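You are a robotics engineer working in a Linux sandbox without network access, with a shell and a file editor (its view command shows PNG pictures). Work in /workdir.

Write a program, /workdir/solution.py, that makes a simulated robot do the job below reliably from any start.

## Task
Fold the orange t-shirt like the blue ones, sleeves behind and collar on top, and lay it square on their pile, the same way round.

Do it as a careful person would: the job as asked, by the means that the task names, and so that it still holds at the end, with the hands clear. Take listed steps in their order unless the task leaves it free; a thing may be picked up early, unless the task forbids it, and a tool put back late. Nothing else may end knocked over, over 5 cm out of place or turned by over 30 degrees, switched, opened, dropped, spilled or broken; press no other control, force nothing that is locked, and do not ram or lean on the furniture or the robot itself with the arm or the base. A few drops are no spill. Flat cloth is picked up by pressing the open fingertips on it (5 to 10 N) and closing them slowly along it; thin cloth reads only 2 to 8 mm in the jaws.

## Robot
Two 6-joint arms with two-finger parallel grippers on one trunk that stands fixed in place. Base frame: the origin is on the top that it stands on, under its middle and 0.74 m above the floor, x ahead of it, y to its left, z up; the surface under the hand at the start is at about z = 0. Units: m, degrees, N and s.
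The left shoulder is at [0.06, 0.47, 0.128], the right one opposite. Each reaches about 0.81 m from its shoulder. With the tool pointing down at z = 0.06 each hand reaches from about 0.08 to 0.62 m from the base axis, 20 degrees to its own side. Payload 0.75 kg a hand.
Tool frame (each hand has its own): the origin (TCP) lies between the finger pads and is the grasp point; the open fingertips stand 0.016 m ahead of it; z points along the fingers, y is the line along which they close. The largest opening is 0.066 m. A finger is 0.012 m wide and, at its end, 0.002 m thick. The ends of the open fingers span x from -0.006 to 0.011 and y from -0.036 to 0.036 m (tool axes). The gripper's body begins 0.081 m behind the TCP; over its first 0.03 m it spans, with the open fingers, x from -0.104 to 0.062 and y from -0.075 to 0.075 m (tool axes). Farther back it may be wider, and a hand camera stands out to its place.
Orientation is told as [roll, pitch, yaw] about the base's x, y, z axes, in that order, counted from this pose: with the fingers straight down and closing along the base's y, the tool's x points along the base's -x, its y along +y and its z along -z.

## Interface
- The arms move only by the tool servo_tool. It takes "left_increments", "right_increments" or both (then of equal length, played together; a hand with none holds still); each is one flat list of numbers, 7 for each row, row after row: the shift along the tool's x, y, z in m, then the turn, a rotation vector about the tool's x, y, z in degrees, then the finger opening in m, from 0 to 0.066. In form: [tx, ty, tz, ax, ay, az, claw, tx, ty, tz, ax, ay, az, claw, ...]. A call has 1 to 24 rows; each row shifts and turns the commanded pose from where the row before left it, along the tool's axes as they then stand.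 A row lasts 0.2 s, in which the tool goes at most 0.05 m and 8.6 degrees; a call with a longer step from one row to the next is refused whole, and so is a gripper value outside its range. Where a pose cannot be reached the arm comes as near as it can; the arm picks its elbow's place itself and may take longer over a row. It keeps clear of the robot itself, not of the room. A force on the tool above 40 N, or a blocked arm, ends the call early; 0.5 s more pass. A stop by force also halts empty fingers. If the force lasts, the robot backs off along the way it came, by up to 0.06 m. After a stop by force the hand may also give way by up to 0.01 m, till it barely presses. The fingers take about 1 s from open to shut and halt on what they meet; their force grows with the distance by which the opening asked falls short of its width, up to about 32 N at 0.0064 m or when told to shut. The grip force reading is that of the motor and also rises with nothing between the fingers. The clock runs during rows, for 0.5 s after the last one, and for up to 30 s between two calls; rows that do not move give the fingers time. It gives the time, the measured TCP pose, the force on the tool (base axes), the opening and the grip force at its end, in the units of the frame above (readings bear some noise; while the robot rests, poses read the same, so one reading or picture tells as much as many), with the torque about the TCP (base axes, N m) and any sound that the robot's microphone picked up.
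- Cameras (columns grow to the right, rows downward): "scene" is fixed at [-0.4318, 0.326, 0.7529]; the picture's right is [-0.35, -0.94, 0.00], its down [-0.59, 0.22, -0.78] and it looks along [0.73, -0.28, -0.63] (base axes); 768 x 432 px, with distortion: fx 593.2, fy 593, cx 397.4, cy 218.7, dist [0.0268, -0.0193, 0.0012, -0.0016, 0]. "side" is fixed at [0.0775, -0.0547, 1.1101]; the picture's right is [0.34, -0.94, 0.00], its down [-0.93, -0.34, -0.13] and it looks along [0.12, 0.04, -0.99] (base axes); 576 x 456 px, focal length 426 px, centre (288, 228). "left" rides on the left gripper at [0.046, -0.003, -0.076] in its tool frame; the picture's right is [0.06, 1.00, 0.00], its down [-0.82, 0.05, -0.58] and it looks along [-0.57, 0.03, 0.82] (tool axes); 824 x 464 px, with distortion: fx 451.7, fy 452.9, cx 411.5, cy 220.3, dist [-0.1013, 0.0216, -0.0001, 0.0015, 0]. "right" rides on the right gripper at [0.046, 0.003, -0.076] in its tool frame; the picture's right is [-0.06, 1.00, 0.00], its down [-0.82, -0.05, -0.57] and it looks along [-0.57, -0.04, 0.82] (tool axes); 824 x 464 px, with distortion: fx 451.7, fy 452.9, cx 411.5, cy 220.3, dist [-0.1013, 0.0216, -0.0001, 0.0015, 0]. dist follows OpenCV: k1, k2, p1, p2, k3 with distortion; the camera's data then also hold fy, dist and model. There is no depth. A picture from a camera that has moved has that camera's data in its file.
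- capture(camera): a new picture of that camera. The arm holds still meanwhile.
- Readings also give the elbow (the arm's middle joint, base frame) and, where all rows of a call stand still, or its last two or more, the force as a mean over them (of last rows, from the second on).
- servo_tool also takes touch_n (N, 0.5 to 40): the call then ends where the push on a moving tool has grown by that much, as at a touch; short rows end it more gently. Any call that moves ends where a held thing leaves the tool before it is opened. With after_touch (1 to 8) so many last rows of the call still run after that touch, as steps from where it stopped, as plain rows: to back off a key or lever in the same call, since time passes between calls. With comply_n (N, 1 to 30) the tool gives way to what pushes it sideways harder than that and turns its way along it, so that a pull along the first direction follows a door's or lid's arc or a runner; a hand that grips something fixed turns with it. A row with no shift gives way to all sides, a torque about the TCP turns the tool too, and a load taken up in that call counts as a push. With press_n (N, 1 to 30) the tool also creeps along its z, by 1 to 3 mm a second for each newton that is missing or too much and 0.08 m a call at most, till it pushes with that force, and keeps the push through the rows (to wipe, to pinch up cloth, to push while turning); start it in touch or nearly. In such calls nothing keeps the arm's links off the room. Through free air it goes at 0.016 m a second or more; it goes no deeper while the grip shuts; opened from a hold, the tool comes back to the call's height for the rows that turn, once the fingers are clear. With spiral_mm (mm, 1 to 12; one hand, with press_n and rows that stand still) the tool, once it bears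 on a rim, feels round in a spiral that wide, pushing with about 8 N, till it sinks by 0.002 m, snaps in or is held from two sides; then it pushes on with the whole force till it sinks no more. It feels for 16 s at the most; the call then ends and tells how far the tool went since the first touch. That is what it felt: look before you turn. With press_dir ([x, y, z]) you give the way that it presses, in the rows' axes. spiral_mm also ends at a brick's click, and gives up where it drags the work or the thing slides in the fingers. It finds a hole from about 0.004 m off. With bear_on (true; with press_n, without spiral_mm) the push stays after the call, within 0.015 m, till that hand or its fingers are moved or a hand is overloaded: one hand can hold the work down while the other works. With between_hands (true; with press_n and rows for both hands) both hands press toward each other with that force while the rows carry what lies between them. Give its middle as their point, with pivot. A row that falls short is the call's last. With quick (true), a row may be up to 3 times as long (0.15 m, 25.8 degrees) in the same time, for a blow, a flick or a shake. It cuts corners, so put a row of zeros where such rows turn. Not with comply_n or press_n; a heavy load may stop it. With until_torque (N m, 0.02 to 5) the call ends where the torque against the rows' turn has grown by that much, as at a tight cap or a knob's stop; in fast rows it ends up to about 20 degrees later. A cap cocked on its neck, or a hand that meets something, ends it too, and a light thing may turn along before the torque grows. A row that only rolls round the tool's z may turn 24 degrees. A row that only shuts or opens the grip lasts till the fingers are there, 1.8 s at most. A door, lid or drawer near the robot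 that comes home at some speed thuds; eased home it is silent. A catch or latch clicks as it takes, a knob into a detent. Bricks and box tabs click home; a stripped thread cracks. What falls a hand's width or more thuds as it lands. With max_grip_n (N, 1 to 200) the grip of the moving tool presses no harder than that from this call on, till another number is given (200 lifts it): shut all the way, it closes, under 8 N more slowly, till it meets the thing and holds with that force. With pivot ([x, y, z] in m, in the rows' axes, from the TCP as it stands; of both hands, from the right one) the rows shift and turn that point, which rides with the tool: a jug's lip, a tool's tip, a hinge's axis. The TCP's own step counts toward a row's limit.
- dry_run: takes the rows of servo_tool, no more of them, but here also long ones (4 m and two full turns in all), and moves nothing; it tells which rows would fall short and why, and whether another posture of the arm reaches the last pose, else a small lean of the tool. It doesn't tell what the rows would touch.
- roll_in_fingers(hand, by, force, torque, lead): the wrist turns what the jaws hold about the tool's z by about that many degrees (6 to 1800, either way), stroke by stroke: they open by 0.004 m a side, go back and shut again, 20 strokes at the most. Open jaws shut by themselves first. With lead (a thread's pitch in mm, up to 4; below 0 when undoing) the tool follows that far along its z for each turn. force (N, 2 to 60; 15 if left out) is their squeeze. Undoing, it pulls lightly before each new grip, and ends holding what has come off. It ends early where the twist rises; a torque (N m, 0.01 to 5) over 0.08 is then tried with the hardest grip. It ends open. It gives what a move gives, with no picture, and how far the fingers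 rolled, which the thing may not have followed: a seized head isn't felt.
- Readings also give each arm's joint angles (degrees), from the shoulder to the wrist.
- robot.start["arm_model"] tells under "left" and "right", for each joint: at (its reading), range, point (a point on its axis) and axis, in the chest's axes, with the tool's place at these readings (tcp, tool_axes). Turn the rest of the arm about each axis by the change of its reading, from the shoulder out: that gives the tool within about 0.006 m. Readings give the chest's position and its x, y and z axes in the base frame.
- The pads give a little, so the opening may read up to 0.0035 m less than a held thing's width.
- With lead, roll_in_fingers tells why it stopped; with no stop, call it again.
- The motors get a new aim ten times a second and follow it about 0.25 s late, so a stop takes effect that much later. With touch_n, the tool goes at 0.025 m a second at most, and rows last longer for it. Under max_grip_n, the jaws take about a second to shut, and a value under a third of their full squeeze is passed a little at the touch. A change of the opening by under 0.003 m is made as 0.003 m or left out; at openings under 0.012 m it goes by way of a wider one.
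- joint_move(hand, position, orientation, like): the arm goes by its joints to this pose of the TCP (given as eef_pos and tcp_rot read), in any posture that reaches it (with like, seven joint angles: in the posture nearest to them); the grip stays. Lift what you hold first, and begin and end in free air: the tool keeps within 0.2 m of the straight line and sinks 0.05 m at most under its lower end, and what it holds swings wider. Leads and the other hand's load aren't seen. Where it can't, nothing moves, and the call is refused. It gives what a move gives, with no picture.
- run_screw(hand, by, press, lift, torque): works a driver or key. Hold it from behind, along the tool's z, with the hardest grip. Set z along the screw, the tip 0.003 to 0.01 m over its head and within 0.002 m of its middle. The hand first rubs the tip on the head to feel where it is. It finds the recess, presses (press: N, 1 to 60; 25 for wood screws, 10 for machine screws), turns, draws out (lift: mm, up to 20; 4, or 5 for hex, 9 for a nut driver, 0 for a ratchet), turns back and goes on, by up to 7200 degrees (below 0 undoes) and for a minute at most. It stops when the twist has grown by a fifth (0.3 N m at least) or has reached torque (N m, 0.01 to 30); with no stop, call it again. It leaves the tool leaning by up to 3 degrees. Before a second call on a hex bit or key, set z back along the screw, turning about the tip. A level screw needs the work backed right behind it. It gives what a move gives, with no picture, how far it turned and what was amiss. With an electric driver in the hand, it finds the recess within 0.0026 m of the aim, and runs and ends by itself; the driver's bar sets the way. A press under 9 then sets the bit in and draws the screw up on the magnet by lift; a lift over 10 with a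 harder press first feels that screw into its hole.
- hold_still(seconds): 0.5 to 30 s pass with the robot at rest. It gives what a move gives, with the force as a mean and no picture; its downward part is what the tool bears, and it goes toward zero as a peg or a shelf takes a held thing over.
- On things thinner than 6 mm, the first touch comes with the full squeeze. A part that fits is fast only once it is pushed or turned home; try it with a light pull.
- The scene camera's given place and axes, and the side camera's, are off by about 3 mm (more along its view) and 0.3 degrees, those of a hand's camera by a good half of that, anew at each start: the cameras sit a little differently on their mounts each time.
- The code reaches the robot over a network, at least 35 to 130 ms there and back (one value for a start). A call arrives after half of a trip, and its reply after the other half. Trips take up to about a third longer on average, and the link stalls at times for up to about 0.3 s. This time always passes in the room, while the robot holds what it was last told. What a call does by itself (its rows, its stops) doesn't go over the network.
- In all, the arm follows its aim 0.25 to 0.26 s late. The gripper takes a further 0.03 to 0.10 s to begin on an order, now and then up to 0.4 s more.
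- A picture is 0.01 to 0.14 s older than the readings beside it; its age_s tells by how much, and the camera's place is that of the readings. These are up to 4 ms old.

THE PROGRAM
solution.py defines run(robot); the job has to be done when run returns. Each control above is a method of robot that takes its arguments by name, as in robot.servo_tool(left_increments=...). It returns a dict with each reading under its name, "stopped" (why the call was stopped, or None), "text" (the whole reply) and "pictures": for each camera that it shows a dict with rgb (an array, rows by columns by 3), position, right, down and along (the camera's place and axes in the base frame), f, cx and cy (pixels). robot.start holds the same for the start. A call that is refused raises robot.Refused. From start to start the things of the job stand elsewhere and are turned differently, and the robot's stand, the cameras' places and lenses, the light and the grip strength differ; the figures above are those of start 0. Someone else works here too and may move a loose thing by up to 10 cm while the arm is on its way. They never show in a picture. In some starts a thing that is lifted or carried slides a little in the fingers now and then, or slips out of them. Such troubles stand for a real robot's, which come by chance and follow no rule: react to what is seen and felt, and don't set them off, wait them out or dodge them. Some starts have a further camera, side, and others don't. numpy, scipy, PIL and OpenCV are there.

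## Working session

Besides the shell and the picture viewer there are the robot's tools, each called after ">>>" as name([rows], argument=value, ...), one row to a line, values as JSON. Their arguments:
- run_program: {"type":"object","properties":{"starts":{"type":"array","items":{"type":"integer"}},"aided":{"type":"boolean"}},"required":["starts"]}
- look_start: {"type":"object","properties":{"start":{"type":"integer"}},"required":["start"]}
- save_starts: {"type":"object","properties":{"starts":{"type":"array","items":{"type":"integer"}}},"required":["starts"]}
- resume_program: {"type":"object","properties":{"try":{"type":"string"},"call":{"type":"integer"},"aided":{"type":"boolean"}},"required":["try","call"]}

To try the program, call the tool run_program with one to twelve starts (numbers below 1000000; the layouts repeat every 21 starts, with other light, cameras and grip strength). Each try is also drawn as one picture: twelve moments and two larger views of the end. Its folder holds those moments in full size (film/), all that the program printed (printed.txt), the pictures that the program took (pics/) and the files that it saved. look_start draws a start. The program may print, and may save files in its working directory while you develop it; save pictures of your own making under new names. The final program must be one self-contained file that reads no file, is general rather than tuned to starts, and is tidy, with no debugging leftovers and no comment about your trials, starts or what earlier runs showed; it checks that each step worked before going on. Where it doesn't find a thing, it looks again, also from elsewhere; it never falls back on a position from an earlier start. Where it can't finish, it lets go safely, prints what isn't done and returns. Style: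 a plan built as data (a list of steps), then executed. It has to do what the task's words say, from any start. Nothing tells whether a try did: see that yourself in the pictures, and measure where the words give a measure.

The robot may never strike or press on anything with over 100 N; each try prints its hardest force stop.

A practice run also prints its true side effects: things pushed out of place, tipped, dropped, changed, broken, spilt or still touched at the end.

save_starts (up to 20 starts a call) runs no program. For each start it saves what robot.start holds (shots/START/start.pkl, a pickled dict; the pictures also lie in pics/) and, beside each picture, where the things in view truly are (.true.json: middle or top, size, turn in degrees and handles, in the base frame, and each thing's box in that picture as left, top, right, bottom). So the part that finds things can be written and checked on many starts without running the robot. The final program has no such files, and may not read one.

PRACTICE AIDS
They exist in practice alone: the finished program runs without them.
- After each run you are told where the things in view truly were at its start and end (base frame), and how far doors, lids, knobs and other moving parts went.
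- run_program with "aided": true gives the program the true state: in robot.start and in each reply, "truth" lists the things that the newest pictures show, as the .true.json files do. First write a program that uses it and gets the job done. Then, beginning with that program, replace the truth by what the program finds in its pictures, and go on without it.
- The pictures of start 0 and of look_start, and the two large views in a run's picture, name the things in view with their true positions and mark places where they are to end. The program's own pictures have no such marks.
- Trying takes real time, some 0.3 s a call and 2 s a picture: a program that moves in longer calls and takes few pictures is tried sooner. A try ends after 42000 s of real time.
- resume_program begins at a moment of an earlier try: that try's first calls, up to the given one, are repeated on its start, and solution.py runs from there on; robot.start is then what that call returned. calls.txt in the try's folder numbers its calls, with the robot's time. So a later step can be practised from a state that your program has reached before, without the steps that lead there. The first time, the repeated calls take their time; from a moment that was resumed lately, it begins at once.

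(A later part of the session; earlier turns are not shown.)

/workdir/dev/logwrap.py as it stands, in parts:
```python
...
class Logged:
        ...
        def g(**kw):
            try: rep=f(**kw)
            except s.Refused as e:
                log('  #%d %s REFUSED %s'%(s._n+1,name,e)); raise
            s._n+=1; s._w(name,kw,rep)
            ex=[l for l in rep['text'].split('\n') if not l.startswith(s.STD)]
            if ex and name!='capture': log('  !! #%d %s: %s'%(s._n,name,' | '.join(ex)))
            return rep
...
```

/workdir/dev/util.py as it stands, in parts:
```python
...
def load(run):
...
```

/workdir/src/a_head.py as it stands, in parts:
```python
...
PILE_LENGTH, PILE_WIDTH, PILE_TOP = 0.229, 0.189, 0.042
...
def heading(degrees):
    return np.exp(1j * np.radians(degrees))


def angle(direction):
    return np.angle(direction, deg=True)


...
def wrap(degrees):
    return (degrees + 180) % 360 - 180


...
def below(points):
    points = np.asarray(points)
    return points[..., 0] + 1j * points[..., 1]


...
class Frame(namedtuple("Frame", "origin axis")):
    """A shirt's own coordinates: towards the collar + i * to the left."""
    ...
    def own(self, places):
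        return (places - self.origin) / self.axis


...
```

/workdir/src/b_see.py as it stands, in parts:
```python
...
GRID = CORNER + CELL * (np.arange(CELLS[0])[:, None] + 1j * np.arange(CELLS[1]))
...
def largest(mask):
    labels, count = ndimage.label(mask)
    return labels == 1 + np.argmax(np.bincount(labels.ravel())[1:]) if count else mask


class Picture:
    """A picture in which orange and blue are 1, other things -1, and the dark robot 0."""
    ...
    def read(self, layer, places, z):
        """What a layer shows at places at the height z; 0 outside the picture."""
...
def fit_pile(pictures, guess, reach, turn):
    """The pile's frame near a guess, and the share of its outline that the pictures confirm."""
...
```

```bash
cd /workdir; cat > dev/t5.py <<'EOF'
import sys,glob,time,json; sys.path.insert(0,'/workdir/dev')
import pickle
exec(open('src/a_head.py').read()+open('src/b_see.py').read())
np.set_printoptions(precision=3,suppress=True,linewidth=200)
E={}
for d in sorted(glob.glob('shots/*'),key=lambda s:int(s.split('/')[1])):
    s=pickle.load(open(d+'/start.pkl','rb')); tr=[]
    for f in glob.glob(d+'/pics/*.true.json'):
        j=json.load(open(f)); tr+=j if isinstance(j,list) else j.get('things',[])
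    t=[o for o in tr if 'blue' in o['name'] and o['centre'][2]>.02][0]; T=Frame(below(t['centre']),heading(t['yaw']+90)); row='%6s'%d[6:]
    for cams in (['side'],['scene']):
        P=[Picture(s['pictures'][c]) for c in cams]; b=largest(np.max([p.read(p.blue,GRID,PILE_TOP) for p in P],0)>.5)
        if b.sum()<500: row+=' | %-40s'%'none'; continue
        t0=time.time(); F,q=fit_pile(P,Frame(GRID[b].mean(),1),.06,50); e=T.own(F.origin)*1000; da=wrap(angle(F.axis/T.axis))
        row+=' | %-5s e=%6.1f %6.1f da=%5.1f q=%.2f %.1fs'%(cams[0],e.real,e.imag,da,q,time.time()-t0); E.setdefault(cams[0],[]).append([e.real,e.imag,da,q])
    print(row)
for c,e in E.items(): e=np.array(e); g=e[e[:,3]>.7]; print(c,len(g),g.mean(0),g.std(0))
EOF
time python3 dev/t5.py
```

```text
     0 | side  e=  -3.4    1.0 da=  0.4 q=0.84 0.1s | scene e= -10.0    3.5 da=  2.9 q=0.60 0.1s
     1 | side  e=   5.4   -2.7 da= -1.2 q=0.88 0.1s | scene e= -20.0   17.2 da= -0.8 q=0.52 0.1s
     2 | side  e=  -7.5   -3.7 da= -0.3 q=0.87 0.1s | scene e=   0.2    0.3 da=  4.6 q=0.47 0.1s
     3 | side  e=  -4.4    7.6 da=  0.1 q=0.80 0.1s | none                                    
     4 | side  e=  -1.1   -3.2 da=  0.1 q=0.76 0.1s | scene e= -16.1    6.4 da= -0.0 q=0.59 0.1s
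     5 | side  e=  -0.9    3.9 da=  0.3 q=0.68 0.1s | scene e=  -0.7   10.0 da= -5.5 q=0.52 0.1s
     6 | side  e=  -0.7    1.0 da=  0.6 q=0.92 0.1s | scene e= -13.1    4.6 da=  2.5 q=0.56 0.1s
     7 | side  e=  -8.8    0.1 da=  1.8 q=0.78 0.1s | scene e=   5.1    1.0 da=  0.5 q=0.85 0.1s
     8 | side  e=  -4.1   -3.5 da=  0.2 q=0.81 0.1s | scene e=   9.8   17.7 da= -1.3 q=0.52 0.1s
     9 | side  e=  -3.2   -6.5 da= -0.6 q=0.79 0.1s | scene e=  -8.5   -7.4 da=  1.5 q=0.55 0.1s
    10 | side  e=   1.3   -1.2 da= -0.5 q=0.93 0.1s | scene e=   0.9  -16.9 da= -1.5 q=0.35 0.1s
    11 | side  e=  -3.6   -5.1 da= -0.0 q=0.46 0.1s | scene e=  -7.1   15.4 da= -1.9 q=0.44 0.1s
    12 | side  e=  -1.5   -3.7 da= -0.3 q=0.82 0.1s | scene e= -21.4    2.1 da= -0.1 q=0.69 0.1s
    13 | side  e=  -4.8   -1.3 da= -0.3 q=0.90 0.1s | scene e= -21.7   -8.3 da=  1.0 q=0.62 0.1s
    14 | side  e=  -7.4   -2.3 da=  1.1 q=0.71 0.1s | scene e= -10.6    8.2 da=  1.7 q=0.70 0.1s
    15 | side  e=  -8.4   -2.8 da=  1.0 q=0.77 0.1s | scene e=  -8.9   -2.2 da=  1.3 q=0.61 0.1s
    16 | side  e=  -3.3   -6.8 da=  1.0 q=0.71 0.1s | scene e=  -3.9    7.3 da= -0.9 q=0.52 0.1s
    17 | side  e=  -0.7    0.4 da=  0.1 q=0.89 0.1s | scene e=  -5.7   10.9 da= -1.0 q=0.47 0.1s
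    18 | side  e=  -2.5   -6.3 da= -0.8 q=0.36 0.1s | none                                    
    19 | side  e=  -2.1   -2.7 da=  2.0 q=0.67 0.1s | none                                    
    20 | side  e=  -0.5    8.5 da=  2.7 q=0.70 0.1s | scene e=  -7.6   -2.9 da=  1.3 q=0.30 0.1s
    21 | side  e=   1.4   -5.2 da= -0.1 q=0.87 0.1s | scene e=  -8.5    5.5 da=  1.7 q=0.69 0.1s
    22 | side  e=  -4.7   -5.2 da= -0.6 q=0.83 0.1s | scene e=  25.1   10.8 da=-18.2 q=0.16 0.1s
    23 | side  e=  -2.6    5.6 da= -1.4 q=0.64 0.1s | scene e= -12.8   11.7 da= -3.4 q=0.48 0.1s
    42 | side  e=  -2.3   -1.8 da=  0.1 q=0.84 0.1s | scene e= -25.3   -0.6 da=  0.5 q=0.65 0.1s
   101 | side  e=  -2.1   -2.9 da= -0.9 q=0.89 0.1s | scene e=  -9.2   -4.8 da= -0.9 q=0.36 0.1s
   257 | side  e=   4.0   -8.2 da= -0.4 q=0.84 0.1s | scene e= -12.5    5.8 da=  1.5 q=0.68 0.1s
   388 | side  e=  -3.5   -3.1 da= -0.6 q=0.84 0.1s | scene e=   3.4    7.7 da= -2.4 q=0.66 0.1s
  1003 | side  e=   1.0   -0.8 da=  0.4 q=0.75 0.1s | scene e=   9.7   11.9 da= -0.4 q=0.73 0.1s
  2504 | side  e=   0.4    0.3 da= -1.3 q=0.76 0.1s | scene e=  -0.4    8.9 da= -0.2 q=0.46 0.1s
  7777 | side  e=  -6.6   -4.7 da=  0.7 q=0.89 0.1s | scene e=  -7.8    5.8 da=  3.7 q=0.56 0.1s
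 12345 | side  e=   2.1    6.6 da= -1.6 q=0.79 0.1s | none                                    
 50001 | side  e=  -4.9   -5.7 da=  0.7 q=0.60 0.1s | scene e=  -4.6   10.2 da=  1.7 q=0.82 0.1s
 99990 | side  e=   0.1  -10.3 da= -0.8 q=0.76 0.1s | scene e= -13.8    4.4 da=  1.0 q=0.66 0.1s
123456 | side  e=  -0.7    0.9 da= -0.5 q=0.53 0.1s | none                                    
250007 | side  e=  -4.1    0.4 da=  0.8 q=0.66 0.1s | scene e=  -2.4  -17.3 da=  2.4 q=0.52 0.1s
333333 | side  e=  -4.2   -3.7 da=  0.1 q=0.78 0.1s | scene e= -15.9   13.9 da=  3.1 q=0.78 0.1s
480011 | side  e=  -4.0   -2.4 da=  1.2 q=0.81 0.1s | scene e=   8.6    1.3 da=  2.3 q=0.58 0.1s
500500 | side  e=  -7.1   -8.5 da=  0.7 q=0.69 0.1s | scene e=  -2.6    9.2 da= -0.7 q=0.62 0.1s
654321 | none                                     | scene e=   2.3   12.6 da=  2.5 q=0.44 0.1s
700019 | side  e=  -2.3    0.6 da=  1.2 q=0.80 0.1s | scene e=  -0.3    6.6 da=  1.4 q=0.75 0.1s
812345 | side  e=   0.6   -4.6 da= -1.5 q=0.75 0.1s | scene e=  -9.4    0.3 da= -0.6 q=0.27 0.1s
900001 | side  e=   3.9    1.1 da= -1.4 q=0.85 0.1s | scene e= -15.7   -3.3 da=  0.5 q=0.45 0.1s
950950 | side  e=  -5.7   -5.0 da=  1.2 q=0.74 0.1s | scene e=   4.3    5.5 da= -7.9 q=0.52 0.1s
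999999 | side  e=   3.8   -6.7 da=  0.4 q=0.79 0.1s | scene e=  -7.4    0.8 da= -0.1 q=0.68 0.1s
side 34 [-2.085 -2.456 -0.018  0.816] [3.648 3.613 0.865 0.058]
scene 5 [-1.227  8.747  1.267  0.786] [8.797 4.538 1.182 0.044]
real	0m10.923s
user	0m10.670s
sys	0m0.408s
```

```bash
cd /workdir; ls; ls src dev; cat src/a_head.py; cat src/b_see.py
```

```text
__pycache__
dev
pics
runs
shots
solution.py
src
start0
view
dev:
e10.py
e11.py
e14.py
e15.py
e16.py
e18.py
e20.py
e22.py
e23.py
e24.py
e29.py
e30.py
e8.py
e9.py
fake.py
film.py
lib0.py
lib1.py
lib2.py
lib3.py
lib4.py
lib5.py
lib6.py
logwrap.py
mont.py
piles.py
sheet.py
strip.py
t1.py
t2.py
t3.py
t4.py
t5.py
util.py
zoom.py

src:
a_head.py
b_see.py
"""Fold the orange t-shirt and lay it on the pile of blue ones.

The heap is drawn out long and opened by its ends until the neck shows.  The
shirt is then spread face up by its shoulders, hung over its middle line and laid
down with the hem behind, and at last laid on the pile in a sideways zigzag that
turns both sleeves under.  A look from above comes before every step, and the
step is chosen by what it shows.

Units are metres and degrees; places on the table are complex numbers x + iy.
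"""
from collections import namedtuple

import cv2
import numpy as np
from scipy import ndimage
from scipy.optimize import minimize
from scipy.spatial.transform import Rotation

HANDS = ("left", "right")
SHOULDER = {"left": 0.06 + 0.47j, "right": 0.06 - 0.47j}
SHOULDER_Z, UPPER_ARM, FOREARM, WRIST_TO_TIP = 0.128, 0.306, 0.3, 0.216
TCP_TO_TIP = np.array([0.0025, 0.0, 0.016])
TOOL_DOWN = np.diag([-1.0, 1.0, -1.0])
WIDE_OPEN = 0.066
FAR_LIMIT = 0.57    # the hands' bodies stay short of this x
WORK_MIDDLE = 0.31 + 0.15j

# The shirt, as lengths towards the collar + i * lengths to the left of the neck's middle.
HALF_WIDTH = 0.147
NECK = np.array([-0.032 - 0.098j, -0.052j, -0.010 - 0.028j, -0.013, -0.010 + 0.028j,
                 0.052j, -0.032 + 0.098j])
SLEEVE = np.array([0.052j, -0.05 + 0.135j, -0.125 + 0.228j, -0.2 + 0.165j, -0.19 + 0.145j])

# A folded shirt, from its middle.
PILE_LENGTH, PILE_WIDTH, PILE_TOP = 0.229, 0.189, 0.042
PILE_SIDE = np.array([0.102, 0.105 + 0.028j, 0.1145 + 0.052j, 0.092 + 0.0945j,
                      -0.108 + 0.0945j, -0.1145 + 0.088j])
PILE_OUTLINE = np.r_[PILE_SIDE, PILE_SIDE[::-1].conj()]


class Trouble(Exception):
    """A step did not go as it should."""


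# ---------------------------------------------------------------- plane geometry

def heading(degrees):
    return np.exp(1j * np.radians(degrees))


def angle(direction):
    return np.angle(direction, deg=True)


def unit(direction):
    return direction / (abs(direction) + 1e-12)


def wrap(degrees):
    return (degrees + 180) % 360 - 180


def raised(places, z):
    """Places on the table as points at the height z."""
    places = np.asarray(places)
    return np.stack([places.real, places.imag, np.broadcast_to(z, places.shape)], -1)


def below(points):
    points = np.asarray(points)
    return points[..., 0] + 1j * points[..., 1]


def spaced(line, step):
    """Points at even steps along a polyline."""
    run = np.r_[0, np.cumsum(abs(np.diff(line)))]
    return np.interp(np.arange(0, run[-1], step), run, line)


class Frame(namedtuple("Frame", "origin axis")):
    """A shirt's own coordinates: towards the collar + i * to the left."""

    def __call__(self, own):
        return self.origin + self.axis * own

    def own(self, places):
        return (places - self.origin) / self.axis


def span(own, along=None, across=None):
    """Least and greatest coordinate of the points on a line across or along the shirt."""
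    if across is None:
        line = own.imag[abs(own.real - along) < 0.003]
    else:
        line = own.real[abs(own.imag - across) < 0.003]
    return np.array([line.min(), line.max()]) if len(line) else np.zeros(2)


# ---------------------------------------------------------------- pictures

CELL, CORNER, CELLS = 0.002, -0.11 - 0.5j, (370, 560)
GRID = CORNER + CELL * (np.arange(CELLS[0])[:, None] + 1j * np.arange(CELLS[1]))
OUTLINE_STEP = 0.004


def on_grid(layer, places):
    """A layer of the table's grid, read at any places."""
    cell = (np.asarray(places) - CORNER) / CELL
    return ndimage.map_coordinates(layer, [cell.real, cell.imag], order=1, output=float)


def grown(mask, distance):
    if not mask.any():
        return mask
    return ndimage.distance_transform_edt(~mask) <= distance / CELL


def largest(mask):
    labels, count = ndimage.label(mask)
    return labels == 1 + np.argmax(np.bincount(labels.ravel())[1:]) if count else mask


class Picture:
    """A picture in which orange and blue are 1, other things -1, and the dark robot 0."""

    def __init__(self, data):
        self.data = data
        self.position = np.array(data["position"], float)
        self.axes = np.array([data["right"], data["down"], data["along"]], float)
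        rgb = cv2.GaussianBlur(data["rgb"].astype(np.float32), (0, 0), 0.6)
        light = rgb.sum(-1)
        warmth = (1.5 * rgb[..., 0] - 0.5 * light) / (light + 30)
        grey, coloured = abs(warmth) < 0.06, (warmth > 0.2) | (warmth < -0.12)
        table = max(np.percentile(light[grey], 85) if grey.any() else 0,
                    1.7 * np.median(light[coloured]) if coloured.any() else 0)
        bright = light > 0.6 * table
        if (grey & bright).any():
            warmth -= np.median(warmth[grey & bright])
        orange = (warmth > 0.15) & (light > 0.15 * table)
        blue = (warmth < -0.095) & (light > 0.1 * table)
        self.orange = np.where(orange, 1, -1.0 * (bright | blue)).astype(np.float32)
        self.blue = np.where(blue, 1, -1.0 * bright).astype(np.float32) * ~orange

    def read(self, layer, places, z):
        """What a layer shows at places at the height z; 0 outside the picture."""
        x, y, depth = np.moveaxis((raised(places, z) - self.position) @ self.axes.T, -1, 0)
        x, y = x / np.maximum(depth, 1e-3), y / np.maximum(depth, 1e-3)
        r = x * x + y * y
        k1, k2, p1, p2, k3 = self.data.get("dist", (0,) * 5)
        gain = 1 + k1 * r + k2 * r ** 2 + k3 * r ** 3
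        column = (x * gain + 2 * p1 * x * y + p2 * (r + 2 * x * x)) * self.data["f"]
        row = (y * gain + p1 * (r + 2 * y * y) + 2 * p2 * x * y) * self.data.get("fy", self.data["f"])
        pixel = [row + self.data["cy"], column + self.data["cx"]]
        return ndimage.map_coordinates(layer, pixel, order=1) * (r < 2)

    def align(self, reference, z):
        """Turn a hand's camera, whose aim reads some degrees off, to agree with a map of the shirt."""
        seen = self.read(self.orange, GRID, z)
        shirt = largest(seen > 0.5)
        rim = grown(shirt, 0.012) & grown(seen < -0.5, 0.012) & (abs(seen) > 0.5)
        if rim.sum() < 300:
            return
        rays, sign = raised(GRID[rim][::4], z) - self.position, np.sign(seen[rim][::4])

        def misfit(turn, layer):
            turned = Rotation.from_rotvec(turn, degrees=True).apply(rays)
            hits = below(self.position + turned * (z - self.position[2]) / turned[:, 2:])
            return 0.0005 * np.dot(turn, turn) - np.mean(sign * on_grid(layer, hits))

        coarse, fine = (ndimage.gaussian_filter(reference, blur) for blur in (3, 1.2))
        turns = np.mgrid[-6:7, -6:7, -4:5:4].reshape(3, -1).T
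        turn = min(turns, key=lambda turn: misfit(turn, coarse))
        turn = minimize(misfit, turn, (fine,), "Nelder-Mead",
                        options={"initial_simplex": turn + np.eye(4, 3), "xatol": 0.05}).x
        self.axes = Rotation.from_rotvec(turn, degrees=True).apply(self.axes)

    def shift_of(self, reference, place, z):
        """How far the shirt lies from its map around a place, and how well the two then agree."""
        reach, play = 35, 15

        def patch(size):
            steps = CELL * np.arange(-size, size + 1)
            return place + steps[:, None] + 1j * steps

        seen = self.read(self.orange, patch(reach), z) * np.exp(-abs(patch(reach) - place) ** 2 / 0.05 ** 2)
        known = on_grid(reference, patch(reach + play))
        score = cv2.matchTemplate(known.astype(np.float32), seen.astype(np.float32), cv2.TM_CCORR)
        shifts = place - patch(play)
        best = np.argmax(score - 1.2e5 * abs(shifts) ** 2)
        return shifts.flat[best], score.flat[best] / (abs(seen).sum() + 1)


class Shirt:
    """The orange shirt as seen from above."""

    def __init__(self, seen):
        self.seen = seen
        orange = largest(ndimage.binary_closing(seen > 0))
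        self.mask = ndimage.binary_fill_holes(orange)
        self.places = GRID[self.mask]
        if len(self.places) * CELL ** 2 < 0.008:
            raise Trouble("the orange shirt is not in sight")
        self.white = ndimage.binary_opening(self.mask & ~orange & (seen < -0.5), iterations=2)
        smooth = ndimage.gaussian_filter(self.mask.astype(float), 1) > 0.5
        contours = cv2.findContours(smooth.astype(np.uint8), cv2.RETR_EXTERNAL, cv2.CHAIN_APPROX_NONE)[0]
        columns, rows = max(contours, key=len)[:, 0].T
        line = ndimage.gaussian_filter1d(GRID[rows, columns], 1.5, mode="wrap")
        if (line.conj() * np.roll(line, -1)).imag.sum() < 0:
            line = line[::-1]
        self.outline = spaced(np.r_[line, line[0]], OUTLINE_STEP)

    def inside(self, place, depth=0.02):
        """The place that far in from a point of the outline."""
        near = self.places[abs(self.places - place) < 0.04]
        return place + depth * unit(near.mean() - place)

    def misfit(self, shape):
        """For each point of the outline, how far the stretch from there on is from a shape."""
        shape = spaced(shape, OUTLINE_STEP)
        shape = shape - shape.mean()
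        count = len(self.outline)
        stretch = self.outline[(np.arange(count)[:, None] + np.arange(len(shape))) % count]
        stretch = stretch - stretch.mean(1, keepdims=True)
        turn = unit(stretch @ shape.conj())
        return np.sqrt(np.mean(abs(stretch - turn[:, None] * shape) ** 2, 1))

    def neck(self):
        """The outline, begun at the neck's middle, and how unlike a neck with a sleeve it is there."""
        def steps(line):
            return round(abs(np.diff(line)).sum() / OUTLINE_STEP)

        neck = np.roll(self.misfit(NECK), steps(NECK[:4]))
        left = np.roll(self.misfit(SLEEVE), -steps(NECK[3:6]))
        right = np.roll(self.misfit(SLEEVE[::-1].conj()), steps(NECK[3:6]) + steps(SLEEVE))
        sleeve = ndimage.minimum_filter1d(np.minimum(left, right), 9, mode="wrap")
        unlike = neck + 0.3 * sleeve
        return np.roll(self.outline, -np.argmin(unlike)), unlike.min()


def fit_pile(pictures, guess, reach, turn):
    """The pile's frame near a guess, and the share of its outline that the pictures confirm."""
    own = spaced(np.r_[PILE_OUTLINE, PILE_OUTLINE[0]], 0.008)
    outward = -1j * unit(np.roll(own, -1) - np.roll(own, 1))

    def edges(pose, blur):
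        frame = Frame(pose[0] + 1j * pose[1], heading(300 * pose[2]))
        places, normals = frame(own), frame.axis * outward
        found = []
        for picture in pictures:
            facing = ((below(picture.position) - places) / normals).real > 0
            z = np.where(facing, 0.006, PILE_TOP - 0.004)
            depths = blur * np.array([[-1.5], [-0.9], [-0.3], [0.3], [0.9], [1.5]])
            blue = picture.read(picture.blue, places + depths * normals, z)
            found.append((blue[:3].mean(0) - blue[3:].mean(0)) / 2)
        return frame, np.array(found)

    def misfit(pose, blur):
        return -edges(pose, blur)[1].mean()

    steps, turns = np.arange(-reach, reach + 1e-6, 0.015), np.arange(-turn, turn + 1, 10)
    poses = [(guess.origin.real + x, guess.origin.imag + y, (angle(guess.axis) + t) / 300)
             for x in steps for y in steps for t in turns]
    pose = np.array(min(poses, key=lambda pose: misfit(pose, 0.015)))
    for blur in (0.012, 0.005):
        pose = minimize(misfit, pose, (blur,), "Nelder-Mead",
                        options={"initial_simplex": pose + blur * np.eye(4, 3), "xatol": 3e-4}).x
    frame, found = edges(pose, 0.008)
    return frame, np.mean(found.max(0) > 0.4)
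```

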